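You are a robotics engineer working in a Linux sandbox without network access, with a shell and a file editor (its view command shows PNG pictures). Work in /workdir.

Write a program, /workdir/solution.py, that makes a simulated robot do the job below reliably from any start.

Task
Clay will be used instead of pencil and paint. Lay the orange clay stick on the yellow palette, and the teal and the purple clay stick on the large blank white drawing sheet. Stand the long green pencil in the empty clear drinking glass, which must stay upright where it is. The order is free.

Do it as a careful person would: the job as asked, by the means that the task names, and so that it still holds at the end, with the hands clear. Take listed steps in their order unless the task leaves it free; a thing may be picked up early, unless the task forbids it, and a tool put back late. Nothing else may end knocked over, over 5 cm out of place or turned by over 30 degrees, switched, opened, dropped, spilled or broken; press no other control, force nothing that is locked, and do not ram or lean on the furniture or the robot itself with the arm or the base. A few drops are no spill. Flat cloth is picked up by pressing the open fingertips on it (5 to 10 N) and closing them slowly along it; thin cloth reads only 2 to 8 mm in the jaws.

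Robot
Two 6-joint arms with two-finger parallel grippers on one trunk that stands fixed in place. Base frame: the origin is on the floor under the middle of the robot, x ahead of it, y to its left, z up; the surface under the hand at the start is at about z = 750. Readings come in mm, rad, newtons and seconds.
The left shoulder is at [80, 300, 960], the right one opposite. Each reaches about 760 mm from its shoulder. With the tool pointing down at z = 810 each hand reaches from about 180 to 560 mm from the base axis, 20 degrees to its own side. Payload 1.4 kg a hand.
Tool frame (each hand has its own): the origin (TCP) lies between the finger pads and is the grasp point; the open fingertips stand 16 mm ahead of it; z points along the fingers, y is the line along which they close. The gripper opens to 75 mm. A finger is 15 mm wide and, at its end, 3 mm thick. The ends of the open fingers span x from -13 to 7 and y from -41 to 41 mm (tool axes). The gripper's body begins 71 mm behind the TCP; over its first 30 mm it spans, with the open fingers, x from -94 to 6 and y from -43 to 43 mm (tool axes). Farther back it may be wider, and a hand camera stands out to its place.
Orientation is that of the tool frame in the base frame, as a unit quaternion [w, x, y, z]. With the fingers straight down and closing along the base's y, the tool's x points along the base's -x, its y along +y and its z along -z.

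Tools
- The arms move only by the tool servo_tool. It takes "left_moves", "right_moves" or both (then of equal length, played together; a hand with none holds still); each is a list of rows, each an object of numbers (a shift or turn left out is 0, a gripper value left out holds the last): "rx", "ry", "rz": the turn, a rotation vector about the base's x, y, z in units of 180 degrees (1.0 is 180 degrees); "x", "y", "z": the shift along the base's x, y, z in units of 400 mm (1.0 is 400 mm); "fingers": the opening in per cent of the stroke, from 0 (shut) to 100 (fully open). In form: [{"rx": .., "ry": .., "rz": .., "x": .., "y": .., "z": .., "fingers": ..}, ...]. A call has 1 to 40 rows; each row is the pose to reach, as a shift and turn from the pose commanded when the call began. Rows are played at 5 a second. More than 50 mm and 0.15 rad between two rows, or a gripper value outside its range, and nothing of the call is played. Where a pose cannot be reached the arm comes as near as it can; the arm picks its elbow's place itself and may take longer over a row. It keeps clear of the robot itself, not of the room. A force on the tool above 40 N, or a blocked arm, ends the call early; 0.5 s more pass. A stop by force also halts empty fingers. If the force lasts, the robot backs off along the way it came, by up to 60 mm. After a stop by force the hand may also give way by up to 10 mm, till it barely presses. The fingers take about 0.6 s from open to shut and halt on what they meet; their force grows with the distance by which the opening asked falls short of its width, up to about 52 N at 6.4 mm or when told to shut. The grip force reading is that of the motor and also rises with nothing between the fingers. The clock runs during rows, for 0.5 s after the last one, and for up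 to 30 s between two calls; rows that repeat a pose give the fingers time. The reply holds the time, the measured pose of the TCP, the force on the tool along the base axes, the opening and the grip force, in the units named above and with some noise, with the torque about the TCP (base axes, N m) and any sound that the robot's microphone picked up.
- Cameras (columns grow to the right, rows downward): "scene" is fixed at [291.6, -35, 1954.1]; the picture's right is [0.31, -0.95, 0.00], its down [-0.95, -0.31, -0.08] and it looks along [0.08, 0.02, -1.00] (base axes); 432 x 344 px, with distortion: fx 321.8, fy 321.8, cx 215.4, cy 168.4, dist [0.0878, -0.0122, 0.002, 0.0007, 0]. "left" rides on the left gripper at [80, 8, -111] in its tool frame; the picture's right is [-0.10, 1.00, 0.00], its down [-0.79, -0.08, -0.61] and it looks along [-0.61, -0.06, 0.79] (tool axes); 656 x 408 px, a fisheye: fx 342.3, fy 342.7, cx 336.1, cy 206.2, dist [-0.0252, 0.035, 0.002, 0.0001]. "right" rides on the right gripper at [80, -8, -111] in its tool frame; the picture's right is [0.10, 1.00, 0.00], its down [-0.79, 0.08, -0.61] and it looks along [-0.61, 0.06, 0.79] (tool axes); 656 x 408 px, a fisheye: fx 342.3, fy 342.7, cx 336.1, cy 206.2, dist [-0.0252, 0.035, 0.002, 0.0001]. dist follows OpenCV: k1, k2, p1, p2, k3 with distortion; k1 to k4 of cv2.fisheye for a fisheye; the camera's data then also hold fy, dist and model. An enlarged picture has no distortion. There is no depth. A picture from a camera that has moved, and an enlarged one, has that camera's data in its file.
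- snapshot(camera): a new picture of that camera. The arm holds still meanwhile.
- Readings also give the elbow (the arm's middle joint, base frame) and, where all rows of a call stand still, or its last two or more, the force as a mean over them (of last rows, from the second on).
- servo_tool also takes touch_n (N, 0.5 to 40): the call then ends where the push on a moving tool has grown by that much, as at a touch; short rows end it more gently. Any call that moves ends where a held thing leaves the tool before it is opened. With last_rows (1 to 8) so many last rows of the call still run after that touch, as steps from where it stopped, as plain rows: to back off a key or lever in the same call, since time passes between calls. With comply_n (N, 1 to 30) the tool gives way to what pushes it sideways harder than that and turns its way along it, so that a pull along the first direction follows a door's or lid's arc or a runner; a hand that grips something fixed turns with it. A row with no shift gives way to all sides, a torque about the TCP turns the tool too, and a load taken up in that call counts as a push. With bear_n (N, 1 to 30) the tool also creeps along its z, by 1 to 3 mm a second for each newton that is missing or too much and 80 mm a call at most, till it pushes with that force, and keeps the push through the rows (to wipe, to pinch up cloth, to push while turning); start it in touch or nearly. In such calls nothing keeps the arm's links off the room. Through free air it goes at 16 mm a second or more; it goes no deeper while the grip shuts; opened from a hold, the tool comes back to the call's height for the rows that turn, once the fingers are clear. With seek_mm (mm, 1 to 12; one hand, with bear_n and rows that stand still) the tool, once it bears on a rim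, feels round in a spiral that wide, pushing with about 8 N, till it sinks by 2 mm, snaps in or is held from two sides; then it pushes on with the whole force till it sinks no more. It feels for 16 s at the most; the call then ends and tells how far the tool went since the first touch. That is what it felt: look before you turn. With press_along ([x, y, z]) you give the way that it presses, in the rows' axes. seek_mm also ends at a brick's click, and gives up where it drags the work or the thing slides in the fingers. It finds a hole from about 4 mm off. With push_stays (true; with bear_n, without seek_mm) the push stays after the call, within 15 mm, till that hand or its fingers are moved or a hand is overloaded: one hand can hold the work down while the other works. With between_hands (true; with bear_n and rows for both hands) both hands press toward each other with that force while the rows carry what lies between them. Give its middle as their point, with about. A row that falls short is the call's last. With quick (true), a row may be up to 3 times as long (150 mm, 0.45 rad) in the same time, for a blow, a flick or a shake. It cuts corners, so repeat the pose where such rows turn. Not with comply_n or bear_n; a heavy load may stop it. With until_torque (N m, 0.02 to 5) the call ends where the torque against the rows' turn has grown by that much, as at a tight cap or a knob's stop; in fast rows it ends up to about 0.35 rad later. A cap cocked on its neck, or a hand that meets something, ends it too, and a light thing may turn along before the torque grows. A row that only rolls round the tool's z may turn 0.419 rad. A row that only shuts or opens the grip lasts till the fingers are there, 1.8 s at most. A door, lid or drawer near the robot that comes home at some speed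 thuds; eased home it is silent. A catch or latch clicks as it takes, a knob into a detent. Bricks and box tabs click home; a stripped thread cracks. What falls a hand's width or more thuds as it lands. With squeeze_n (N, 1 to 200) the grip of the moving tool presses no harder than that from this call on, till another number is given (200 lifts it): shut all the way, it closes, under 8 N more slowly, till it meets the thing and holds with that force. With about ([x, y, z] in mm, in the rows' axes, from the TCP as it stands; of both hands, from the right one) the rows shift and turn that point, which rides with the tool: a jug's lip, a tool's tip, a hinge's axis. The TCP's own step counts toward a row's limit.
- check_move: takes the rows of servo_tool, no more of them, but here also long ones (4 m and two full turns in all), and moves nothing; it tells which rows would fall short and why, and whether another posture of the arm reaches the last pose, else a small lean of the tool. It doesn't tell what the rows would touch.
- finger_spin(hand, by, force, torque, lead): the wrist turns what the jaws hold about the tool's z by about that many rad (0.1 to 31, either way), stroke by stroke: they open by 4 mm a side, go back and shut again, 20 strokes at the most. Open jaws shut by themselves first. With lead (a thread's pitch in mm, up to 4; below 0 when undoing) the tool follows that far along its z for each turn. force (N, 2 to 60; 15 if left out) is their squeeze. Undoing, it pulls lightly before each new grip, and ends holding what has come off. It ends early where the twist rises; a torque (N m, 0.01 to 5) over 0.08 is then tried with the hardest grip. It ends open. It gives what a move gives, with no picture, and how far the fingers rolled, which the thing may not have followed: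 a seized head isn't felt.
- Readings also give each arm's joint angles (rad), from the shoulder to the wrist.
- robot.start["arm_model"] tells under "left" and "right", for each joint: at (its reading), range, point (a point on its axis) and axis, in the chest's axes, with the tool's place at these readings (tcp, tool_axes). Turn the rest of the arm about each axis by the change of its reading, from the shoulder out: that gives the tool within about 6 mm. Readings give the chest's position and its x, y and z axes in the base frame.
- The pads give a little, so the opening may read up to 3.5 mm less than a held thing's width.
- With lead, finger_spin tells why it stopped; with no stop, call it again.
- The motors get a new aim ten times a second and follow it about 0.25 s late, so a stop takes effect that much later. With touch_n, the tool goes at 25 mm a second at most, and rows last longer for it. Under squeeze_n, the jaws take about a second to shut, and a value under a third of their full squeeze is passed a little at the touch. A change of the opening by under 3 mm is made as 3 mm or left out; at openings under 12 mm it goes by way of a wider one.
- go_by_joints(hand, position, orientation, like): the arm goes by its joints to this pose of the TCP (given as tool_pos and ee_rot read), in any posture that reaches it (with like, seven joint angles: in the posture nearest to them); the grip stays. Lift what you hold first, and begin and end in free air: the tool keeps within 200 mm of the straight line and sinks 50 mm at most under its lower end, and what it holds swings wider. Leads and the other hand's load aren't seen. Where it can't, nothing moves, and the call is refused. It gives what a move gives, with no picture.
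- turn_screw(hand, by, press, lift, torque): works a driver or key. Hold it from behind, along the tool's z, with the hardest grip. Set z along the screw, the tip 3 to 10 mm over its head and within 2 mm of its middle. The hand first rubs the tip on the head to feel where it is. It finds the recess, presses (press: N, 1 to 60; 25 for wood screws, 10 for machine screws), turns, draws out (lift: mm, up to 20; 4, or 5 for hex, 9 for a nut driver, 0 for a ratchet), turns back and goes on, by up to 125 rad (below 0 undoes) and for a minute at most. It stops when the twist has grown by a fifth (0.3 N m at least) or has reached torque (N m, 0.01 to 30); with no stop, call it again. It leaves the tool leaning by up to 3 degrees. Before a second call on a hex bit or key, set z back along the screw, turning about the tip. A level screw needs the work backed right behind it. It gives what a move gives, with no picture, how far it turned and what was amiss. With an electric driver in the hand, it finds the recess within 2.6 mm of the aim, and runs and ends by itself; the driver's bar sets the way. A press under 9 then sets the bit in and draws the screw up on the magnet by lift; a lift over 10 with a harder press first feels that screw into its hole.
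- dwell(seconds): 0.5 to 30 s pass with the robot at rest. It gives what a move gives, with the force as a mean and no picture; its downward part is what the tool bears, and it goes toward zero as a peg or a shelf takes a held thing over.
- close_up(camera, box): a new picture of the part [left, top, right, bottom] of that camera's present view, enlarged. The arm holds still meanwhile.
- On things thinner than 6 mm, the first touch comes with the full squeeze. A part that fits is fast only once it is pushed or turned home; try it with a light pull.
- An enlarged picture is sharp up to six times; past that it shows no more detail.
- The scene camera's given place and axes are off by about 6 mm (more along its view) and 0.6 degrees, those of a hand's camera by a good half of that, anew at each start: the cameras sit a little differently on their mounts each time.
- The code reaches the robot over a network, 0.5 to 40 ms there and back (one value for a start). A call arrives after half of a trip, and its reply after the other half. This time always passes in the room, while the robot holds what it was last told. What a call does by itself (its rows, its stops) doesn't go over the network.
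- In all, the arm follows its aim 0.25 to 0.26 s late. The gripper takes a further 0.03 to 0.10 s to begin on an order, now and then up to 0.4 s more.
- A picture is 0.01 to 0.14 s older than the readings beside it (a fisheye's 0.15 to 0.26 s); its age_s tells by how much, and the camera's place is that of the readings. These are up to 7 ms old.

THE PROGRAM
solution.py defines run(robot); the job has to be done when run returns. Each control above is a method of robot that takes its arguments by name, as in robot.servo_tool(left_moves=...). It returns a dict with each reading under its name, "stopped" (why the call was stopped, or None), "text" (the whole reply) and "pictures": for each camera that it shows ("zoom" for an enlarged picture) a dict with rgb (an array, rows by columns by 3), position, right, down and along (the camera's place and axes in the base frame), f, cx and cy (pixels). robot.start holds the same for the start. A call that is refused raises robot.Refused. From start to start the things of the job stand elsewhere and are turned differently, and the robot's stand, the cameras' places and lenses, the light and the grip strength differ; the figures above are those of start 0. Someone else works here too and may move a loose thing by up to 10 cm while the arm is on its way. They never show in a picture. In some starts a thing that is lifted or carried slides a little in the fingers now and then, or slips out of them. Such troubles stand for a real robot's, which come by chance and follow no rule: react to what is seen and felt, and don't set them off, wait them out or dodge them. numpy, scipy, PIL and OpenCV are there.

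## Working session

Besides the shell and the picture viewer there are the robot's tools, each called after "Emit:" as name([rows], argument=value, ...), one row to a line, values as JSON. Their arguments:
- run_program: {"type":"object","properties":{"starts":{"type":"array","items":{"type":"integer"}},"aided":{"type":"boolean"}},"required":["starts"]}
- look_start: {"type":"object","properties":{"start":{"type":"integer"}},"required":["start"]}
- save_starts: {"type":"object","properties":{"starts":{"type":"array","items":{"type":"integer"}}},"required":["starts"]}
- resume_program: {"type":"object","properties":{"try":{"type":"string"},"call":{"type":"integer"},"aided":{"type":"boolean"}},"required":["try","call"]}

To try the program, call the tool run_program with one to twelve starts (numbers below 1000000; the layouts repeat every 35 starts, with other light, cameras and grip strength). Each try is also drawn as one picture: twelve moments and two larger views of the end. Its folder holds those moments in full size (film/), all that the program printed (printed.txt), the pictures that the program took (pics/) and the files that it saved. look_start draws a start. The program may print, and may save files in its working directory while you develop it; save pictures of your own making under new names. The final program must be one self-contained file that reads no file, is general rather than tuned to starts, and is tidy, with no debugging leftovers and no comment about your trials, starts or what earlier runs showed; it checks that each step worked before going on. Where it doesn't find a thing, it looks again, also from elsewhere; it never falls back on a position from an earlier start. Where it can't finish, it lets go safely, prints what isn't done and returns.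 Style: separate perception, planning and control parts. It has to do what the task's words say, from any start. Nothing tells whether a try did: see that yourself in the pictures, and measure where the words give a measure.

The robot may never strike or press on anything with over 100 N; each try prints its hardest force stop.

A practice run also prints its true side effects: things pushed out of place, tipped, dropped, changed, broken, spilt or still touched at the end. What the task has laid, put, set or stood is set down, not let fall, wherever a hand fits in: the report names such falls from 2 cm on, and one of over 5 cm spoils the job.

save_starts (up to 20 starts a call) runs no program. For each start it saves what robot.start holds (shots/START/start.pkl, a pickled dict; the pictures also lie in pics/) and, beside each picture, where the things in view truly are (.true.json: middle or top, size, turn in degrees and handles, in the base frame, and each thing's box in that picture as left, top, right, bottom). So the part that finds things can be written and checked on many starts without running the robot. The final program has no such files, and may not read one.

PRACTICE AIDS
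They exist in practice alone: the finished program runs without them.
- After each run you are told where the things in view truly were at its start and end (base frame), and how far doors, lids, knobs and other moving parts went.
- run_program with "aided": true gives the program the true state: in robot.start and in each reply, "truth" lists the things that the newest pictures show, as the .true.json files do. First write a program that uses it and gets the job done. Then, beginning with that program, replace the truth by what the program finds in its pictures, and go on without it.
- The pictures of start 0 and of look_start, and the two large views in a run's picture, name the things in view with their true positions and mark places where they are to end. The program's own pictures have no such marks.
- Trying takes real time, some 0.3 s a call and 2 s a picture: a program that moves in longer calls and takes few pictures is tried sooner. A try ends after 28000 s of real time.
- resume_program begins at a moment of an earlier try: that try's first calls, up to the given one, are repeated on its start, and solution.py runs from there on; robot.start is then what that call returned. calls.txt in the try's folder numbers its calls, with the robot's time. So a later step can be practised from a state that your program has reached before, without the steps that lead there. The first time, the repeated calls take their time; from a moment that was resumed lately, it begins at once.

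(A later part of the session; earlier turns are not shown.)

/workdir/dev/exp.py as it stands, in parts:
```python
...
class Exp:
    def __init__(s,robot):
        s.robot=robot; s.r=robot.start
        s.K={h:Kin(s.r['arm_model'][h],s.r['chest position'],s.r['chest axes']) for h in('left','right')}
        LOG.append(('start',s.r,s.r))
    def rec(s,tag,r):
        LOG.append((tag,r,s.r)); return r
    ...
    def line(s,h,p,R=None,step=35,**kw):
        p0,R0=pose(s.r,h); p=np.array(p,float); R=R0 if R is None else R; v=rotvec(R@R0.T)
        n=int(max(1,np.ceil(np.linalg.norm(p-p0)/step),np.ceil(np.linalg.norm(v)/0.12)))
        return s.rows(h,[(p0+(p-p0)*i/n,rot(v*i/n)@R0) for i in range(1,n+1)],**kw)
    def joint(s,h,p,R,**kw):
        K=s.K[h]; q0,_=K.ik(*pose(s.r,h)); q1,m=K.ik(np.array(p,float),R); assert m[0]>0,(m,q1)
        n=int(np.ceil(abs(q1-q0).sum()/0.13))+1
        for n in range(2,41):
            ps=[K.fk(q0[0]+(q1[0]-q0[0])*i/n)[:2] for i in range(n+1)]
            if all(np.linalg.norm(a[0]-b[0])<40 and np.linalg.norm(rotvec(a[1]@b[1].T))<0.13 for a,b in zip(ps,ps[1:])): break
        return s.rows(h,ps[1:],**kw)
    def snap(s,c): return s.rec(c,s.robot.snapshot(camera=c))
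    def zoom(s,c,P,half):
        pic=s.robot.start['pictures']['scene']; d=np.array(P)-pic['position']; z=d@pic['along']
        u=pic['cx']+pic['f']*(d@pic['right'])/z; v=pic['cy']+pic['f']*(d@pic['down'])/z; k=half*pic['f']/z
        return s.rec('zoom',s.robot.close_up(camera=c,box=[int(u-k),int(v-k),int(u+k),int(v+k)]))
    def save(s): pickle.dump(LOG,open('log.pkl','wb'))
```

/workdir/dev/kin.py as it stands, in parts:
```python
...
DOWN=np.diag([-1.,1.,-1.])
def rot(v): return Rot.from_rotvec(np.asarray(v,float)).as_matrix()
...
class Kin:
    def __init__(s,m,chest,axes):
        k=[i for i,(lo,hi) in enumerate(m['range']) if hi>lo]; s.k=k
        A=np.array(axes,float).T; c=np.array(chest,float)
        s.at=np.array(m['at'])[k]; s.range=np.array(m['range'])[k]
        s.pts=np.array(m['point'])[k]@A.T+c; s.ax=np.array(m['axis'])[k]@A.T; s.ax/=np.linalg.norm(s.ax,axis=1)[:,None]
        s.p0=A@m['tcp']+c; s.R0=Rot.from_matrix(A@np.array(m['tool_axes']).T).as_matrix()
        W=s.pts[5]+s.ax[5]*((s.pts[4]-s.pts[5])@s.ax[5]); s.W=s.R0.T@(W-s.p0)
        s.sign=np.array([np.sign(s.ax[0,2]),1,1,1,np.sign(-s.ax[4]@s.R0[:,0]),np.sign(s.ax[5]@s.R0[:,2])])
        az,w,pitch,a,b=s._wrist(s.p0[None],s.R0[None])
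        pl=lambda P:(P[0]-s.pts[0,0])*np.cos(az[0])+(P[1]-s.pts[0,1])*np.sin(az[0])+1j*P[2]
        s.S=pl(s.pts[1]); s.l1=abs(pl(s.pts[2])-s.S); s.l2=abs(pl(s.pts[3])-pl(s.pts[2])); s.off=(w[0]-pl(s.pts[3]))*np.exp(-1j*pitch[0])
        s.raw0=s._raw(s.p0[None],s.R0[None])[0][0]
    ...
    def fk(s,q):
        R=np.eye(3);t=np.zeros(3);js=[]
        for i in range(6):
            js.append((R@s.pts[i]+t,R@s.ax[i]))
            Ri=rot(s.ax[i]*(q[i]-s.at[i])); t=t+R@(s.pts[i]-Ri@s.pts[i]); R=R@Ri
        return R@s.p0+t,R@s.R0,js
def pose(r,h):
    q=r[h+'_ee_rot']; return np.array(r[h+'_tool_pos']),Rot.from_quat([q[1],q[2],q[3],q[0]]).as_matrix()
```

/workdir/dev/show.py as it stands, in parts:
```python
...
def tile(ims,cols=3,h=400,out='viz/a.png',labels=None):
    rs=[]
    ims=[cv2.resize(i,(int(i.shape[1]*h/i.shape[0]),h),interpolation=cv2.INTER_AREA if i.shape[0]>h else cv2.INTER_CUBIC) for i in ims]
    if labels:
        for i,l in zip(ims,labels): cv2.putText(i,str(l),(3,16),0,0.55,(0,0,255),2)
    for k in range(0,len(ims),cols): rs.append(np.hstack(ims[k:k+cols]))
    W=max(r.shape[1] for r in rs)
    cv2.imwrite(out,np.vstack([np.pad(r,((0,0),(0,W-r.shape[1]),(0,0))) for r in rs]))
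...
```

View /workdir/viz/a.png

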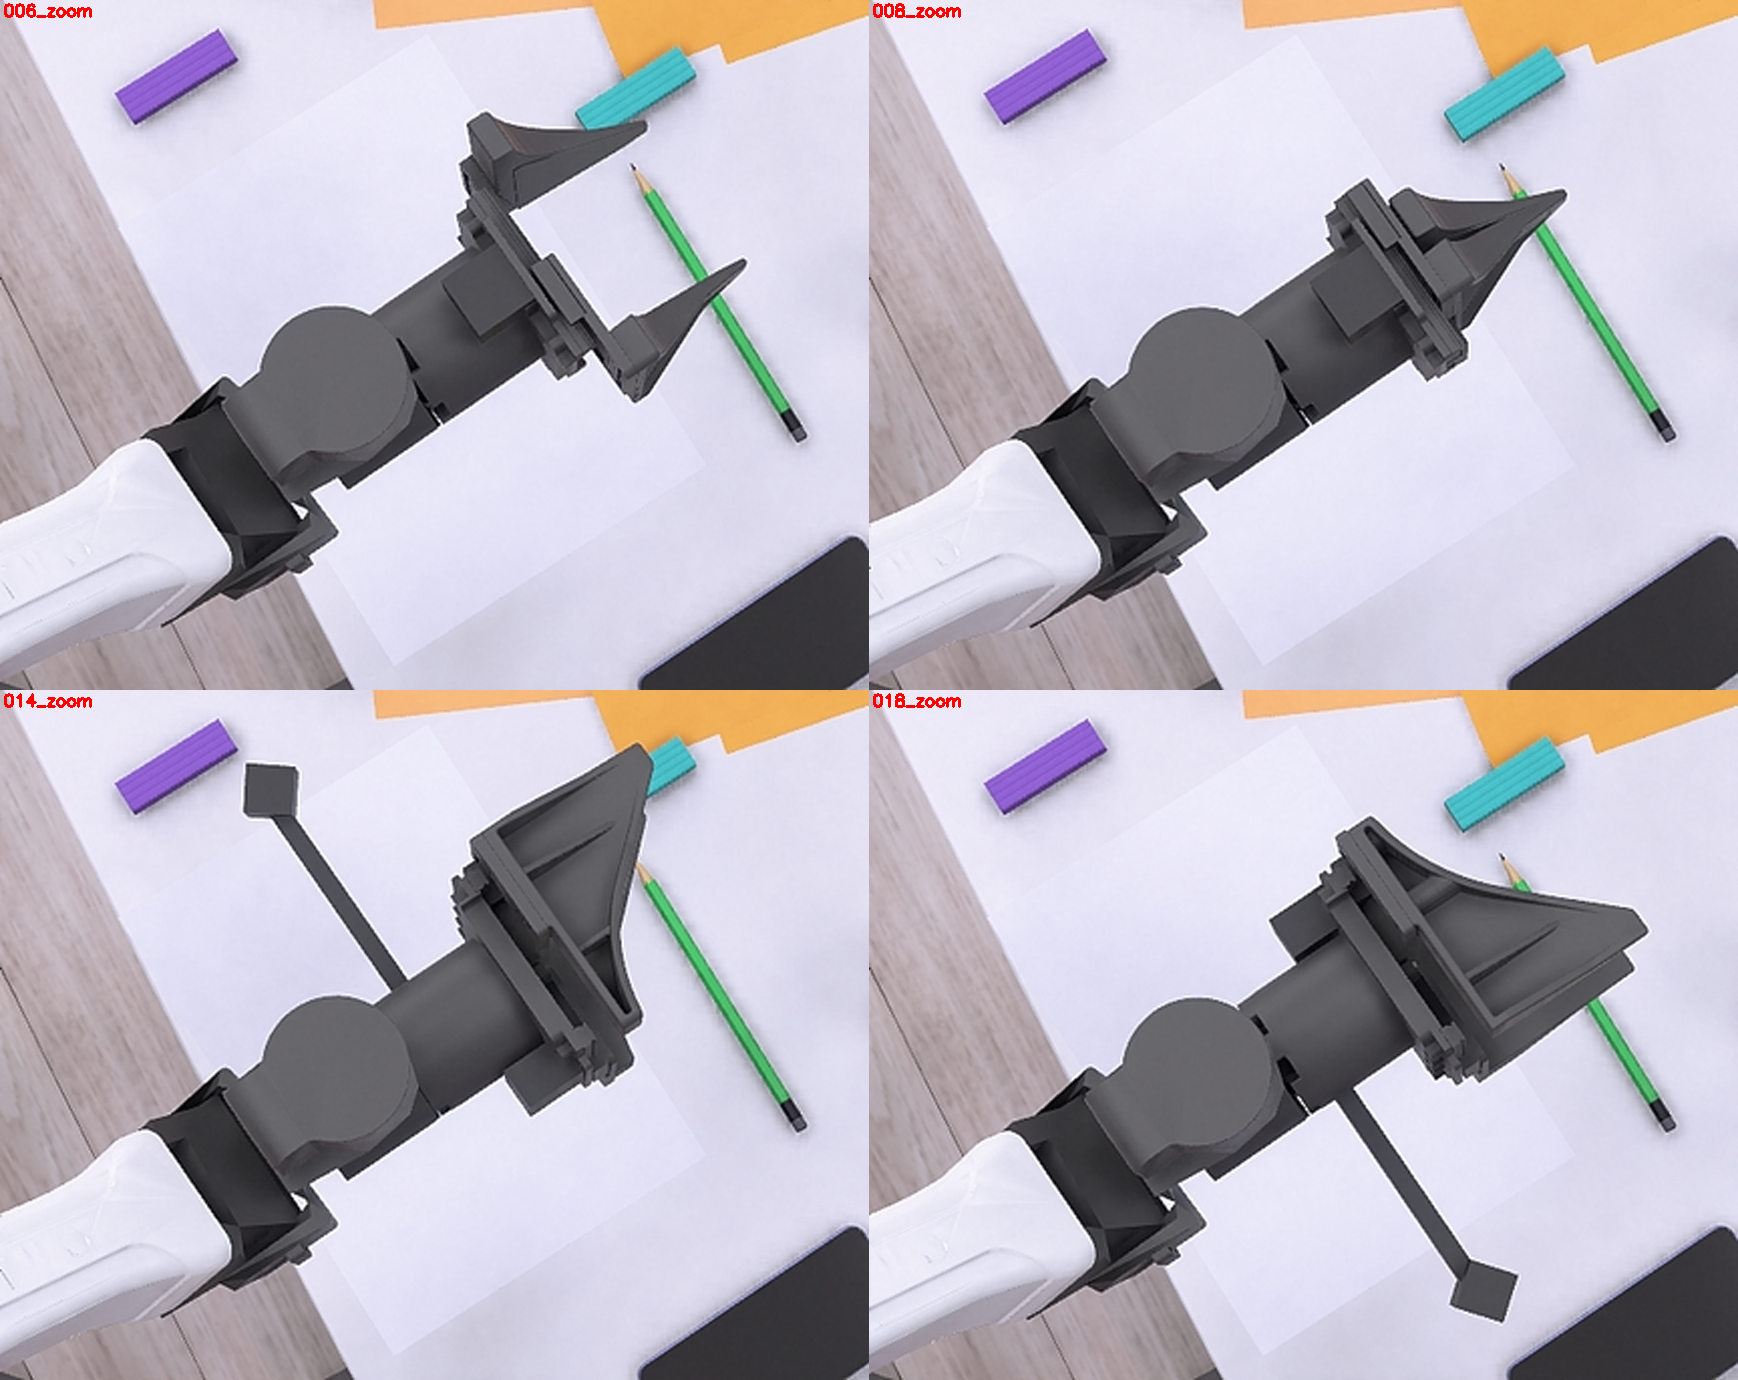

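```bash
cd /workdir; cat > dev/grid.py <<'E'
import sys; sys.path.insert(0,'dev')
from kin import *; from show import tile
import pickle,cv2
L=pickle.load(open('runs/004_start0/log.pkl','rb'))
Z=[(r['pictures']['zoom'],st) for t,r,st in L if t=='zoom']
out=[]
for k,(axis,off) in zip((0,1,2),((1,-44),(1,-44),(0,0))):
    pic,st=Z[k]; p,R=pose(st,'left'); S=2.2
    zs=np.arange(40,-290,-1/S); us=np.arange(-125,115,1/S)
    P=np.zeros((len(us),len(zs),3)); P[...,2]=zs[None]; P[...,axis]=us[:,None]; P[...,1-axis]=off
    D=P@R.T+p-pic['position']; z=D@pic['along']
    im=cv2.remap(pic['rgb'][:,:,::-1],(pic['cx']+pic['f']*(D@pic['right'])/z).astype('f4'),(pic['cy']+pic['f']*(D@pic['down'])/z).astype('f4'),cv2.INTER_CUBIC)
    for v in range(-280,40,20):
        x=int((40-v)*S); cv2.line(im,(x,0),(x,im.shape[0]),(0,0,255) if v%100==0 else (0,200,255),1); cv2.putText(im,str(v),(x+1,10),0,0.35,(255,0,0),1)
    for v in range(-120,115,20):
        y=int((v+125)*S); cv2.line(im,(0,y),(im.shape[1],y),(0,0,255) if v%100==0 else (0,200,255),1); cv2.putText(im,str(v),(0,y-1),0,0.35,(255,0,0),1)
    out.append(im)
tile(out,2,out[0].shape[0])
E
python3 dev/grid.py
```

```text
(no output)
```

View /workdir/viz/a.png

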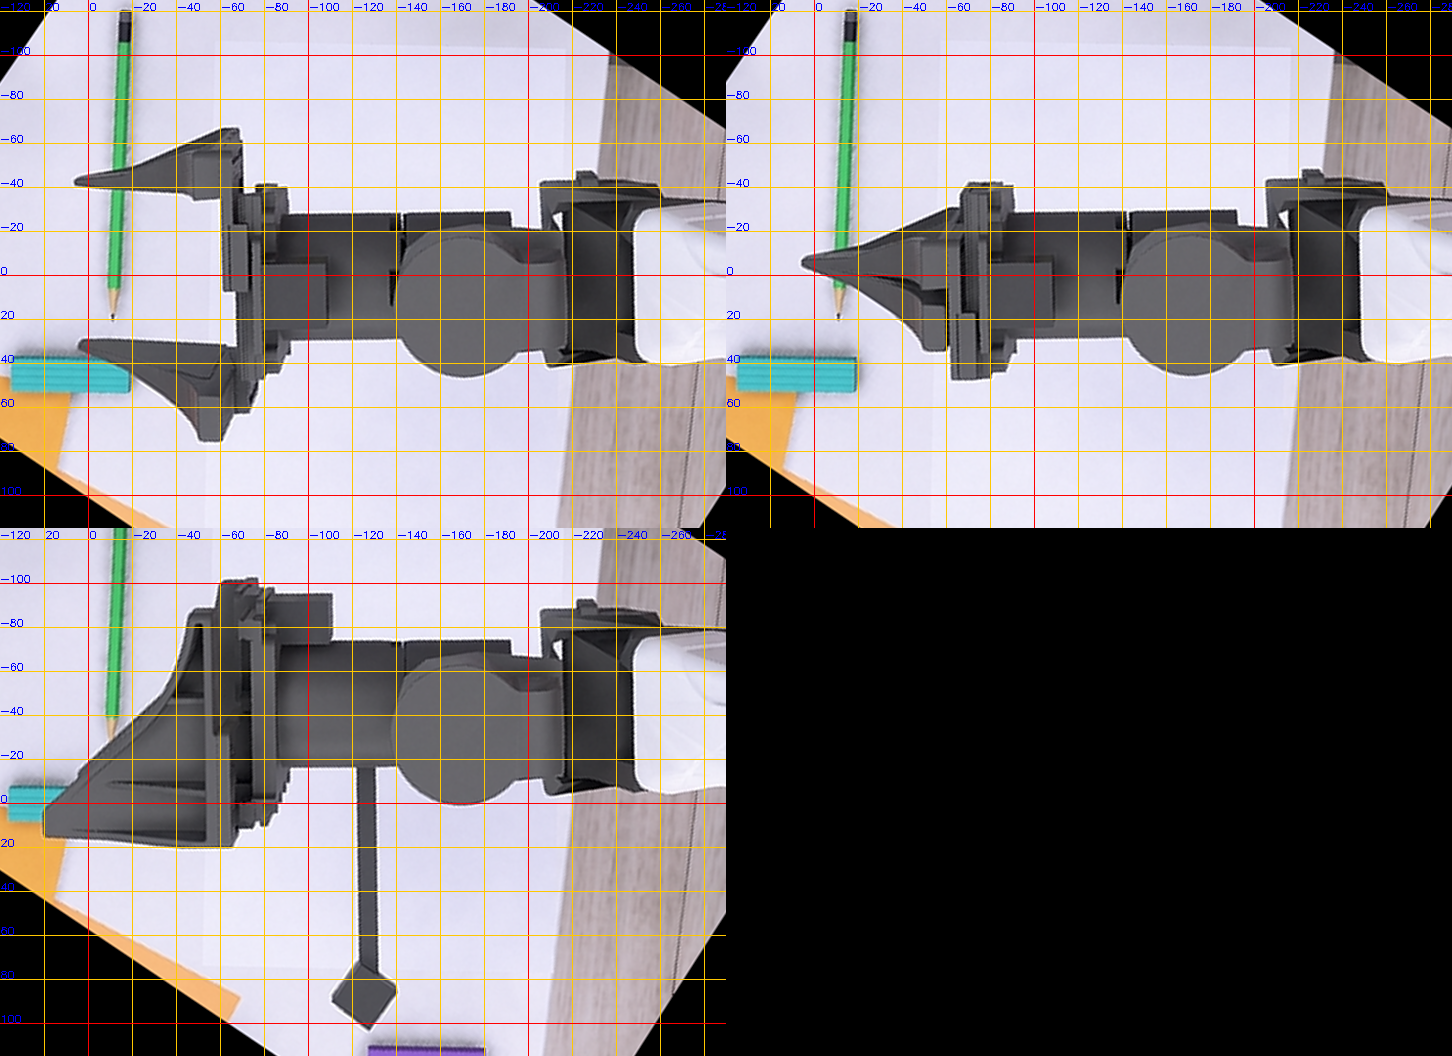

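```bash
cd /workdir
cat > dev/cam.py <<'E'
import numpy as np, cv2
def project(pic,P):
    D=np.asarray(P,float)-pic['position']; x=D@pic['right']; y=D@pic['down']; z=D@pic['along']
    k=pic.get('dist')
    if k is not None and pic.get('model')=='fisheye':
        r=np.hypot(x,y)+1e-9; t=np.arctan2(r,z); t2=t*t; s=t*(1+t2*(k[0]+t2*(k[1]+t2*(k[2]+t2*k[3]))))/r; x=x*s; y=y*s
    else:
        z=np.maximum(z,1e-3); x=x/z; y=y/z
        if k is not None:
            r2=np.minimum(x*x+y*y,1.5); s=1+r2*(k[0]+r2*(k[1]+r2*k[4])); x,y=x*s+2*k[2]*x*y+k[3]*(r2+2*x*x),y*s+k[2]*(r2+2*y*y)+2*k[3]*x*y
    return pic['cx']+pic['f']*x,pic['cy']+pic.get('fy',pic['f'])*y
def ortho(pic,z,x0,x1,y0,y1,res):
    X,Y=np.meshgrid(np.arange(x1,x0,-res),np.arange(y1,y0,-res),indexing='ij')
    u,v=project(pic,np.stack([X,Y,0*X+z],-1))
    return cv2.remap(pic['rgb'][:,:,::-1],u.astype('f4'),v.astype('f4'),cv2.INTER_LINEAR)
E
cat > dev/plate.py <<'E'
import sys; sys.path.insert(0,'dev')
from cam import *; from show import tile
import pickle
out=[];lab=[]
for s in (0,20,11,32,5,15):
    pic=pickle.load(open(f'shots/{s}/start.pkl','rb'))['pictures']['scene']
    im=ortho(pic,893,-250,450,-800,500,2.0).copy()
    for v in range(-200,450,100): cv2.line(im,(0,(450-v)//2),(650,(450-v)//2),(0,0,255) if v==0 else (0,200,255),1)
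    for v in range(-700,500,100): cv2.line(im,((500-v)//2,0),((500-v)//2,350),(0,0,255) if v==0 else (0,200,255),1)
    out.append(im); lab.append(f"{s} {np.round(pic['position'])}")
tile(out,2,350,labels=lab)
E
python3 dev/plate.py
```

```text
(no output)
```

View /workdir/viz/a.png

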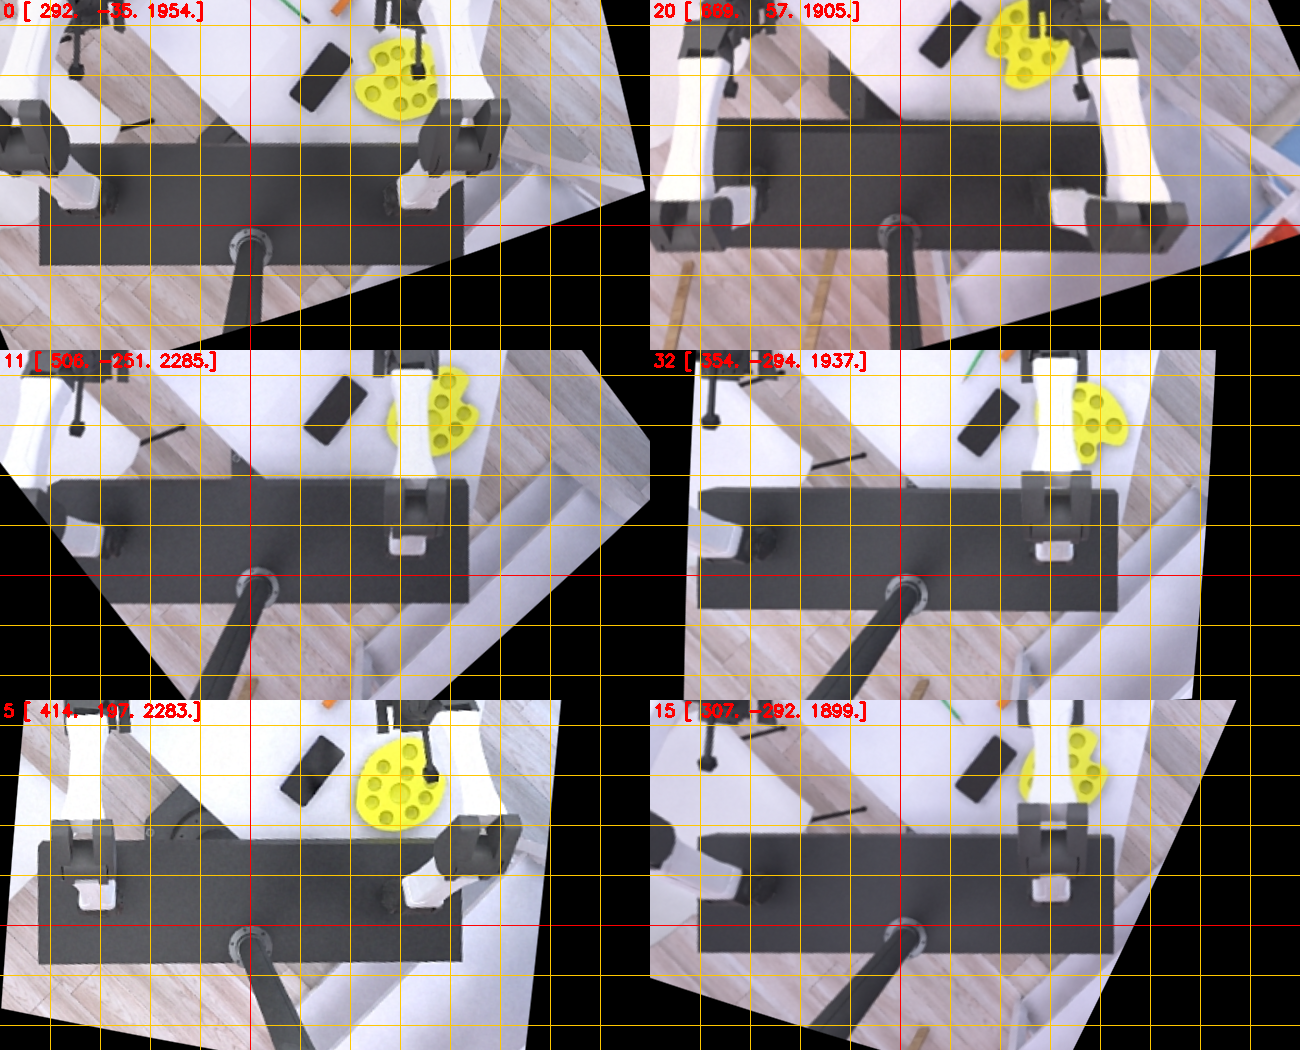

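```bash
cd /workdir
mkdir -p src; cat > src/00_base.py <<'E'
"""Lay three clay sticks on the palette and the drawing sheet, and stand the pencil in the glass.

Lengths are in mm, angles in rad, and positions in the robot's base frame.
"""
from dataclasses import dataclass, replace
from itertools import product

import cv2
import numpy as np
from scipy import ndimage, optimize
from scipy.spatial.transform import Rotation

HANDS = ("left", "right")
UP = np.array([0.0, 0.0, 1.0])
TOOL_DOWN = np.diag([-1.0, 1.0, -1.0])

TABLE_Z = 750.0
STICK_SIZE = (70.0, 19.0, 10.0)
PENCIL_SIZE = (187.0, 8.0, 7.0)
PENCIL_GREEN = 149.0
SHEET_SIZE = (297.0, 210.0)
PALETTE_HEIGHT = 12.0
GLASS_RADIUS, GLASS_HEIGHT, GLASS_FLOOR = 31.0, 132.0, 9.0
JUG_RADIUS, JUG_HEIGHT = 45.0, 130.0


class Trouble(Exception):
    """A step did not work out; the job has to be looked at afresh."""


def norm(v):
    return np.linalg.norm(v, axis=-1)


def unit(v):
    return v / np.maximum(norm(v), 1e-9)[..., None]


def turn(vector):
    """Rotation matrices for rotation vectors."""
    return Rotation.from_rotvec(vector).as_matrix()


def turn_about(axis, angle):
    return turn(np.multiply.outer(angle, np.eye(3)["xyz".index(axis)]))


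def turn_vector(matrix):
    return Rotation.from_matrix(matrix).as_rotvec()


def heading(angle):
    """Horizontal unit vectors."""
    return np.stack([np.cos(angle), np.sin(angle), np.zeros_like(angle)], -1)


def combinations(*values):
    """One array for each argument; together they run through every combination."""
    return [grid.ravel() for grid in np.meshgrid(*values, indexing="ij")]


@dataclass(frozen=True)
class Pose:
    """A position and a rotation matrix, or arrays of them."""
    p: np.ndarray
    R: np.ndarray

    def __getitem__(self, index):
        return Pose(self.p[index], self.R[index])

    def shifted(self, shift):
        p = self.p + shift
        return Pose(p, np.broadcast_to(self.R, p.shape + (3,)))

    def to_base(self, point):
        return self.p + self.R @ point

    def to_tool(self, point):
        return self.R.T @ (point - self.p)


@dataclass(frozen=True)
class Bar:
    """A clay stick or the pencil."""
    centre: np.ndarray
    axis: np.ndarray
    size: tuple

    def points(self, count=9):
        return self.centre + np.linspace(-0.5, 0.5, count)[:, None] * self.size[0] * self.axis

    def in_tool(self, pose):
        return Bar(pose.to_tool(self.centre), pose.R.T @ self.axis, self.size)

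    def in_base(self, pose):
        return Bar(pose.to_base(self.centre), pose.R @ self.axis, self.size)


@dataclass(frozen=True)
class Vessel:
    """An upright cylinder on the table."""
    foot: np.ndarray
    radius: float
    height: float

    @property
    def rim(self):
        return self.foot + self.height * UP
E
cat > src/20_arm.py <<'E'


# ---------------------------------------------------------------- planning: the arm

class Arm:
    """Kinematics and shape of one arm.

    A posture holds the azimuth, the upper arm's dip, the elbow's bend and the wrist's pitch, swing and roll.
    Points in the arm's vertical plane are complex numbers: radius + 1j * height.
    """

    def __init__(self, start, hand):
        model = start["arm_model"][hand]
        used = [i for i, (low, high) in enumerate(model["range"]) if high > low]
        chest = np.array(start["chest axes"]).T
        joints = np.array(model["point"])[used] @ chest.T + start["chest position"]
        axes = np.array(model["axis"])[used] @ chest.T
        tool = Pose(chest @ model["tcp"] + start["chest position"], chest @ np.array(model["tool_axes"]).T)
        self.hand = hand
        self.side = 1.0 if hand == "left" else -1.0
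        self.base = joints[0] * [1, 1, 0]
        self.wrist = tool.to_tool(joints[5] + axes[5] * ((joints[4] - joints[5]) @ axes[5]))
        azimuth, wrist, pitch, _, _ = self._wrist_angles(tool)
        self.shoulder, elbow, knuckle = (joints[1:4] - self.base) @ heading(azimuth) + 1j * joints[1:4, 2]
        self.upper, self.fore = abs(elbow - self.shoulder), abs(knuckle - elbow)
        self.link = (wrist - knuckle) * np.exp(-1j * pitch)
        signs = np.sign([axes[0, 2], 1, 1, 1, -axes[4] @ tool.R[:, 0], axes[5] @ tool.R[:, 2]])
        travel = np.array(model["range"])[used] - np.array(model["at"])[used, None]
        self.limits = np.sort(self._solve(tool)[0][:, None] + signs[:, None] * travel)

    def _wrist_angles(self, pose):
        wrist = pose.to_base(self.wrist) - self.base
        azimuth = np.arctan2(wrist[..., 1], wrist[..., 0])
        out, fingers = heading(azimuth), pose.R[..., 2]
        swing = np.arcsin(np.clip((fingers * np.cross(UP, out)).sum(-1), -1, 1))
        pitch = np.arctan2((fingers * out).sum(-1), -fingers[..., 2])
        hinge = out * np.cos(pitch)[..., None] + UP * np.sin(pitch)[..., None]
        roll = np.arctan2((hinge * pose.R[..., 1]).sum(-1), -(hinge * pose.R[..., 0]).sum(-1))
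        return azimuth, norm(wrist[..., :2]) + 1j * wrist[..., 2], pitch, swing, roll

    def _solve(self, pose):
        azimuth, wrist, pitch, swing, roll = self._wrist_angles(pose)
        span = wrist - self.link * np.exp(1j * pitch) - self.shoulder
        cosine = (abs(span) ** 2 - self.upper ** 2 - self.fore ** 2) / (2 * self.upper * self.fore)
        bend = np.arccos(np.clip(cosine, -1, 1))
        rise = np.angle(span) + np.arctan2(self.fore * np.sin(bend), self.upper + self.fore * np.cos(bend))
        return np.stack([azimuth, -rise, bend, rise - bend - pitch, swing, roll], -1), abs(cosine) < 1

    def posture(self, pose):
        return self._solve(pose)[0]

    def slack(self, posture):
        """The angle left to the nearest joint limit, to the stretched elbow or to the wrist's singularity."""
        to_limit = np.minimum(posture - self.limits[:, 0], self.limits[:, 1] - posture).min(-1)
        return np.minimum(to_limit, np.minimum(posture[..., 2] - 0.3, 1.4 - abs(posture[..., 4])))

    def reach(self, pose):
        """The slack at these poses; negative where they are out of reach."""
        posture, solved = self._solve(pose)
        return np.where(solved, self.slack(posture), -1.0)

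    def _chain(self, posture):
        azimuth, dip, bend, flex = np.moveaxis(posture[..., :4], -1, 0)
        pitch = -dip - bend - flex
        elbow = self.shoulder + self.upper * np.exp(-1j * dip)
        knuckle = elbow + self.fore * np.exp(-1j * (dip + bend))
        wrist = knuckle + self.link * np.exp(1j * pitch)
        plane = np.stack([self.shoulder + 0 * elbow, elbow, knuckle, wrist, wrist + 70 * np.exp(1j * pitch)], -1)
        return self.base + plane.real[..., None] * heading(azimuth)[..., None, :] + plane.imag[..., None] * UP, pitch

    def pose(self, posture):
        chain, pitch = self._chain(posture)
        R = (turn_about("z", posture[..., 0]) @ turn_about("y", -pitch) @ turn_about("x", posture[..., 4])
             @ TOOL_DOWN @ turn_about("z", posture[..., 5]))
        return Pose(chain[..., 3, :] - R @ self.wrist, R)

    def hand_balls(self, gap):
        """Rows (x, y, z, radius) in the tool frame that outline the fingers, the gripper and its camera."""
        balls = []
        for z, back, front, thick in FINGER_SECTIONS:
            along = np.linspace(back, front, 2 + int((front - back) / 22))
            balls += [(x, side * (gap / 2 + y), z, 0) for x, side, y in product(along, (-1, 1), (0, thick))]
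        balls += [(x, y, z, 0) for x, y, z in product(np.linspace(-98, 10, 5), (-45, 0, 45), (-62, -90))]
        balls += [(-44, 0, z, 31) for z in (-105, -135)] + [(-86, 0, -98, 16)]
        balls += [(x, self.side * x / 10, -125, 6) for x in (0, 20, 40, 60)] + [(87, self.side * 8, -122, 17)]
        return np.array(balls, float)

    def balls(self, posture, in_tool):
        """Centres and radii of the given balls in the tool frame, followed by balls along the arm's links."""
        chain, _ = self._chain(posture)
        pose = self.pose(posture)
        hand = pose.p[..., None, :] + in_tool[:, :3] @ np.swapaxes(pose.R, -1, -2)
        link, share, radii = np.array(ARM_BALLS).T
        first, second = chain[..., link.astype(int), :], chain[..., link.astype(int) + 1, :]
        return np.concatenate([hand, first + (second - first) * share[:, None]], -2), np.r_[in_tool[:, 3], radii]
E
cat > src/19_consts.py <<'E'

FINGER_SECTIONS = ((16, -13, 7, 3), (0, -22, 7, 7), (-16, -34, 8, 12), (-32, -46, 8, 18), (-46, -86, 9, 25),
                   (-60, -88, 10, 30))
ARM_BALLS = ([(0, share, 45) for share in (0.4, 0.6, 0.8)] + [(1, 0.0, 55)]
             + [(1, share, 42) for share in (0.2, 0.4, 0.6, 0.8)]
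             + [(2, 0.0, 48), (2, 0.5, 45), (3, 0.0, 38), (3, 0.5, 36), (3, 1.0, 36)])
E
cat > dev/e3.py <<'E'
def run(robot):
    e=Exp(robot); t0=time.time()
    try:
        A={h:Arm(robot.start,h) for h in HANDS}
        pic=robot.start['pictures']['scene']
        X,Y=combinations(np.arange(180,720,20.),np.arange(-500,700,20.)); G=np.stack([X,Y,0*X+750],1)
        u,v=project(pic,G); ok=(u>0)&(u<431)&(v>0)&(v<343)
        for h,a in A.items():
            az=a.side*np.radians(np.array([45.]))
            P=Pose(a.base+200*heading(az)+[0,0,960],turn_about('z',az)@TOOL_DOWN)
            e.line(h,e.r[h+'_tool_pos']+np.array([0,0,60]),quiet=True); e.joint(h,P.p[0],P.R[0],quiet=True)
        e.snap('scene')
        H,W=pic['rgb'].shape[:2]; w,h=W/2.5,H/2.5
        for x in np.linspace(0,W-w,3):
            for y in np.linspace(0,H-h,3):
                if (ok&(u>x+10)&(u<x+w-10)&(v>y+10)&(v<y+h-10)).sum()>3:
                    e.rec('tile',robot.close_up(camera='scene',box=[int(x),int(y),int(x+w),int(y+h)]))
        e.joint('left',(430,150,960),DOWN,quiet=True); e.snap('left')
        e.joint('left',(520,200,940),rot([0,0,-0.9])@rot([0,-.3,0])@DOWN,quiet=True); e.snap('left')
        e.joint('left',(250,450,960),rot([0,0,0.7])@DOWN,quiet=True)
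        e.joint('right',(480,-100,950),rot([0,0,0.5])@rot([0,-.2,0])@DOWN,quiet=True); e.snap('right')
        print(time.time()-t0)
    finally: e.save()
E
cat src/00_base.py src/19_consts.py src/20_arm.py dev/kin.py dev/cam.py dev/exp.py dev/e3.py > solution.py
python3 - <<'E'
import solution as S, pickle, numpy as np
d=pickle.load(open('shots/0/start.pkl','rb'))
for h in S.HANDS:
    A=S.Arm(d,h); K=S.Kin(d['arm_model'][h],d['chest position'],d['chest axes']); print(np.round(np.degrees(A.limits)).tolist())
    p,R,_=K.fk(K.at+np.array([.3,.2,-.3,-.5,.6,1.2])); q=A.posture(S.Pose(p,R)); P=A.pose(q); print(P.p-p,abs(P.R-R).max(),A.reach(P),A.balls(q[None],A.hand_balls(30))[0].shape)
E
```

```text
[[-173.0, 148.0], [-178.0, 28.0], [-12.0, 161.0], [-164.0, 12.0], [-88.0, 88.0], [-118.0, 118.0]]
[ 0.00000000e+00  0.00000000e+00 -1.13686838e-13] 5.551115123125783e-16 0.786908175005214 (1, 147, 3)
[[-148.0, 173.0], [-178.0, 28.0], [-12.0, 161.0], [-164.0, 12.0], [-88.0, 88.0], [-118.0, 118.0]]
[0.00000000e+00 5.68434189e-14 1.13686838e-13] 3.3306690738754696e-16 0.7879585814680321 (1, 147, 3)
```

Emit:
run_program(starts=[1,2,5,7,10,12,18,22,24,29,31,34])

```text
start 1: the program ran to its end; ended at 18 s after 20 calls; force stops 0; side effects: none; picture: runs/005_start1/film.png
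truly, at the start (base frame, mm): clay stick middle [530.0, 190.0, 755.0]; paint palette middle [472.0, -65.0, 756.0], turned 22.0 degrees; clay stick middle [450.0, 430.0, 755.0]; drawing sheet middle [269.0, 360.0, 750.0], its own corners [[360.0, 518.0, 750.0], [151.0, 498.0, 750.0], [179.0, 202.0, 750.0], [388.0, 222.0, 750.0]], 100% lying open; clay stick middle [220.0, 560.0, 755.0]; pencil middle [375.0, 179.0, 753.0], turned 3.0 degrees; water glass middle [509.0, 247.0, 816.0], turned -10.0 degrees; mobile phone middle [374.0, 107.0, 754.0], turned -173.0 degrees; phone power button middle [366.0, 71.0, 754.0], slid to -0.0 (shut 0.0, open 1.0); phone volume button middle [336.0, 67.0, 754.0], slid to -0.0 (shut 0.0, open 1.0); sketch book middle [480.0, -592.0, 959.0], turned 92.0 degrees; sketch book middle [510.0, -598.0, 941.0], turned 90.0 degrees; paper sheet middle [566.0, 579.0, 751.0], its own corners [[685.0, 717.0, 750.0], [475.0, 737.0, 751.0], [449.0, 441.0, 755.0], [657.0, 421.0, 750.0]], 100% lying open; paper sheet middle [630.0, 555.0, 750.0], its own corners [[754.0, 688.0, 750.0], [546.0, 717.0, 751.0], [505.0, 423.0, 750.0], [713.0, 394.0, 750.0]], 100% lying open; pale paper sheet middle [486.0, 635.0, 750.0], its own corners [[637.0, 736.0, 750.0], [441.0, 811.0, 750.0], [334.0, 534.0, 750.0], [530.0, 458.0, 750.0]], 100% lying open; paint box middle [735.0, 305.0, 758.0], turned 92.0 degrees
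truly, at the end (base frame, mm): clay stick middle [530.0, 190.0, 755.0]; paint palette middle [472.0, -65.0, 756.0], turned 22.0 degrees; clay stick middle [450.0, 430.0, 755.0]; drawing sheet middle [269.0, 360.0, 750.0], its own corners [[360.0, 518.0, 750.0], [151.0, 498.0, 750.0], [179.0, 202.0, 750.0], [388.0, 222.0, 750.0]], 100% lying open; clay stick middle [220.0, 560.0, 755.0]; pencil middle [375.0, 179.0, 753.0], turned 3.0 degrees; water glass middle [509.0, 247.0, 816.0], turned -10.0 degrees; phone volume button middle [336.0, 67.0, 754.0], slid to -0.0 (shut 0.0, open 1.0); mobile phone middle [374.0, 107.0, 754.0], turned -173.0 degrees; modelling clay box middle [394.0, 670.0, 760.0], turned -175.0 degrees; pale paper sheet middle [486.0, 635.0, 750.0], its own corners [[637.0, 736.0, 750.0], [441.0, 811.0, 750.0], [334.0, 534.0, 750.0], [530.0, 458.0, 750.0]], 100% lying open; clay box flap middle [473.0, 677.0, 759.0], turned to 0.0 degrees (shut 0.0, open 170.0); water jug middle [753.0, 130.0, 815.0], turned -140.0 degrees; paper sheet middle [504.0, 661.0, 750.0], its own corners [[653.0, 764.0, 750.0], [456.0, 836.0, 750.0], [354.0, 557.0, 750.0], [552.0, 485.0, 750.0]], 100% lying open; paper sheet middle [566.0, 579.0, 751.0], its own corners [[685.0, 717.0, 750.0], [475.0, 737.0, 751.0], [449.0, 441.0, 755.0], [657.0, 421.0, 750.0]], 100% lying open; paper sheet middle [630.0, 555.0, 750.0], its own corners [[754.0, 688.0, 750.0], [546.0, 717.0, 751.0], [505.0, 423.0, 750.0], [713.0, 394.0, 750.0]], 100% lying open
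truly, parts that move: phone power button slides from 0 (shut) to 1 (open) mm: -0 at the start, -0 to -0 on the way, -0 at the end; phone volume button slides from 0 (shut) to 1 (open) mm: -0 at the start, -0 to -0 on the way, -0 at the end; clay tray slides from 0 (shut) to 150 (open) mm: -0 at the start, -0 to -0 on the way, -0 at the end; clay box flap turns from 0 (shut) to 170 (open) degrees: 0 at the start, 0 to 0 on the way, 0 at the end
17.115705013275146

start 2: the program ran to its end; ended at 19 s after 21 calls; force stops 0; side effects: none; picture: runs/005_start2/film.png
truly, at the start (base frame, mm): clay stick middle [474.0, -205.0, 755.0]; paint palette middle [372.0, -320.0, 756.0], turned 45.0 degrees; clay stick middle [587.0, 21.0, 755.0]; drawing sheet middle [410.0, 99.0, 750.0], its own corners [[585.0, 147.0, 750.0], [423.0, 281.0, 750.0], [234.0, 52.0, 750.0], [396.0, -82.0, 750.0]], 100% lying open; clay stick middle [516.0, 276.0, 755.0]; pencil middle [545.0, -66.0, 753.0], turned 126.0 degrees; water glass middle [518.0, -159.0, 816.0], turned 116.0 degrees; water jug middle [589.0, -405.0, 815.0], turned 175.0 degrees; mobile phone middle [305.0, -153.0, 754.0], turned 142.0 degrees; phone power button middle [273.0, -174.0, 754.0], slid to -0.0 (shut 0.0, open 1.0); phone volume button middle [250.0, -155.0, 754.0], slid to -0.0 (shut 0.0, open 1.0); paint box middle [700.0, -269.0, 758.0], turned 47.0 degrees; modelling clay box middle [717.0, 231.0, 760.0], turned 140.0 degrees; clay tray middle [717.0, 230.0, 754.0], slid to -0.0 (shut 0.0, open 150.0); pale paper sheet middle [757.0, 141.0, 750.0], its own corners [[935.0, 105.0, 750.0], [850.0, 297.0, 750.0], [579.0, 176.0, 750.0], [664.0, -16.0, 750.0]], 100% lying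 open; clay box flap middle [778.0, 180.0, 759.0], turned to 0.0 degrees (shut 0.0, open 170.0)
truly, at the end (base frame, mm): clay stick middle [474.0, -205.0, 755.0]; paint palette middle [372.0, -320.0, 756.0], turned 45.0 degrees; clay stick middle [587.0, 21.0, 755.0]; drawing sheet middle [410.0, 99.0, 750.0], its own corners [[585.0, 147.0, 750.0], [423.0, 281.0, 750.0], [234.0, 52.0, 750.0], [396.0, -82.0, 750.0]], 100% lying open; clay stick middle [516.0, 276.0, 755.0]; pencil middle [545.0, -66.0, 753.0], turned 126.0 degrees; water glass middle [518.0, -159.0, 816.0], turned 116.0 degrees; mobile phone middle [305.0, -153.0, 754.0], turned 142.0 degrees; water jug middle [589.0, -405.0, 815.0], turned 175.0 degrees; paint box middle [700.0, -269.0, 758.0], turned 47.0 degrees; paper sheet middle [774.0, 44.0, 751.0], its own corners [[956.0, 58.0, 750.0], [822.0, 220.0, 751.0], [594.0, 30.0, 755.0], [727.0, -131.0, 750.0]], 100% lying open; paper sheet middle [803.0, -17.0, 750.0], its own corners [[984.0, -11.0, 750.0], [858.0, 156.0, 751.0], [621.0, -23.0, 750.0], [748.0, -191.0, 750.0]], 100% lying open; pale paper sheet middle [757.0, 141.0, 750.0], its own corners [[935.0, 105.0, 750.0], [850.0, 297.0, 750.0], [579.0, 176.0, 750.0], [664.0, -16.0, 750.0]], 100% lying open; art brush middle [803.0, -293.0, 755.0], turned 47.0 degrees; paper sheet middle [788.0, 146.0, 750.0], its own corners [[967.0, 114.0, 750.0], [878.0, 304.0, 750.0], [609.0, 179.0, 750.0], [698.0, -12.0, 750.0]], 100% lying open
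truly, parts that move: phone power button slides from 0 (shut) to 1 (open) mm: -0 at the start, -0 to -0 on the way, -0 at the end; phone volume button slides from 0 (shut) to 1 (open) mm: -0 at the start, -0 to -0 on the way, -0 at the end; clay tray slides from 0 (shut) to 150 (open) mm: -0 at the start, -0 to -0 on the way, -0 at the end; clay box flap turns from 0 (shut) to 170 (open) degrees: 0 at the start, 0 to 0 on the way, 0 at the end
19.98219084739685

start 5: the program ran to its end; ended at 19 s after 21 calls; force stops 0; side effects: none; picture: runs/005_start5/film.png
truly, at the start (base frame, mm): clay stick middle [474.0, -205.0, 755.0]; paint palette middle [273.0, -347.0, 756.0], turned -113.0 degrees; clay stick middle [587.0, 21.0, 755.0]; drawing sheet middle [410.0, 99.0, 750.0], its own corners [[585.0, 147.0, 750.0], [423.0, 281.0, 750.0], [234.0, 52.0, 750.0], [396.0, -82.0, 750.0]], 100% lying open; clay stick middle [516.0, 276.0, 755.0]; pencil middle [528.0, -87.0, 753.0], turned 51.0 degrees; water glass middle [561.0, -202.0, 816.0], turned 160.0 degrees; mobile phone middle [305.0, -153.0, 754.0], turned 142.0 degrees; water jug middle [589.0, -405.0, 815.0], turned 175.0 degrees; phone power button middle [273.0, -174.0, 754.0], slid to -0.0 (shut 0.0, open 1.0); phone volume button middle [250.0, -155.0, 754.0], slid to -0.0 (shut 0.0, open 1.0); paint box middle [700.0, -269.0, 758.0], turned 47.0 degrees; modelling clay box middle [717.0, 231.0, 760.0], turned 140.0 degrees; clay tray middle [717.0, 230.0, 754.0], slid to -0.0 (shut 0.0, open 150.0); pale paper sheet middle [757.0, 141.0, 750.0], its own corners [[935.0, 105.0, 750.0], [850.0, 297.0, 750.0], [579.0, 176.0, 750.0], [664.0, -16.0, 750.0]], 100% lying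 open; clay box flap middle [778.0, 180.0, 759.0], turned to 0.0 degrees (shut 0.0, open 170.0)
truly, at the end (base frame, mm): clay stick middle [474.0, -205.0, 755.0]; paint palette middle [273.0, -347.0, 756.0], turned -113.0 degrees; clay stick middle [587.0, 21.0, 755.0]; drawing sheet middle [410.0, 99.0, 750.0], its own corners [[585.0, 147.0, 750.0], [423.0, 281.0, 750.0], [234.0, 52.0, 750.0], [396.0, -82.0, 750.0]], 100% lying open; clay stick middle [516.0, 276.0, 755.0]; pencil middle [528.0, -87.0, 753.0], turned 51.0 degrees; water glass middle [561.0, -202.0, 816.0], turned 160.0 degrees; mobile phone middle [305.0, -153.0, 754.0], turned 142.0 degrees; water jug middle [589.0, -405.0, 815.0], turned 175.0 degrees; paint box middle [700.0, -269.0, 758.0], turned 47.0 degrees; paper sheet middle [774.0, 44.0, 751.0], its own corners [[956.0, 58.0, 750.0], [822.0, 220.0, 751.0], [594.0, 30.0, 754.0], [727.0, -131.0, 750.0]], 100% lying open; paper sheet middle [803.0, -17.0, 750.0], its own corners [[984.0, -11.0, 750.0], [858.0, 156.0, 751.0], [621.0, -23.0, 750.0], [748.0, -191.0, 750.0]], 100% lying open; pale paper sheet middle [757.0, 141.0, 750.0], its own corners [[935.0, 105.0, 750.0], [850.0, 297.0, 750.0], [579.0, 176.0, 750.0], [664.0, -16.0, 750.0]], 100% lying open; art brush middle [803.0, -293.0, 755.0], turned 47.0 degrees; paper sheet middle [788.0, 146.0, 750.0], its own corners [[967.0, 114.0, 750.0], [878.0, 304.0, 750.0], [609.0, 179.0, 750.0], [698.0, -12.0, 750.0]], 100% lying open
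truly, parts that move: phone power button slides from 0 (shut) to 1 (open) mm: -0 at the start, -0 to -0 on the way, -0 at the end; phone volume button slides from 0 (shut) to 1 (open) mm: -0 at the start, -0 to -0 on the way, -0 at the end; clay tray slides from 0 (shut) to 150 (open) mm: -0 at the start, -0 to -0 on the way, -0 at the end; clay box flap turns from 0 (shut) to 170 (open) degrees: 0 at the start, 0 to 0 on the way, 0 at the end
19.17237114906311

start 7: the program ran to its end; ended at 19 s after 21 calls; force stops 0; side effects: none; picture: runs/005_start7/film.png
truly, at the start (base frame, mm): clay stick middle [474.0, -205.0, 755.0]; paint palette middle [275.0, -358.0, 756.0], turned 77.0 degrees; clay stick middle [587.0, 21.0, 755.0]; drawing sheet middle [410.0, 99.0, 750.0], its own corners [[585.0, 147.0, 750.0], [423.0, 281.0, 750.0], [234.0, 52.0, 750.0], [396.0, -82.0, 750.0]], 100% lying open; clay stick middle [516.0, 276.0, 755.0]; pencil middle [494.0, -53.0, 753.0], turned -123.0 degrees; water glass middle [614.0, -122.0, 816.0], turned 15.0 degrees; mobile phone middle [305.0, -153.0, 754.0], turned 142.0 degrees; water jug middle [589.0, -405.0, 815.0], turned 175.0 degrees; phone power button middle [273.0, -174.0, 754.0], slid to -0.0 (shut 0.0, open 1.0); phone volume button middle [250.0, -155.0, 754.0], slid to -0.0 (shut 0.0, open 1.0); paint box middle [700.0, -269.0, 758.0], turned 47.0 degrees; modelling clay box middle [717.0, 231.0, 760.0], turned 140.0 degrees; pale paper sheet middle [757.0, 141.0, 750.0], its own corners [[935.0, 105.0, 750.0], [850.0, 297.0, 750.0], [579.0, 176.0, 750.0], [664.0, -16.0, 750.0]], 100% lying open; clay box flap middle [778.0, 180.0, 759.0], turned to 0.0 degrees (shut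 0.0, open 170.0); art brush middle [803.0, -293.0, 755.0], turned 47.0 degrees
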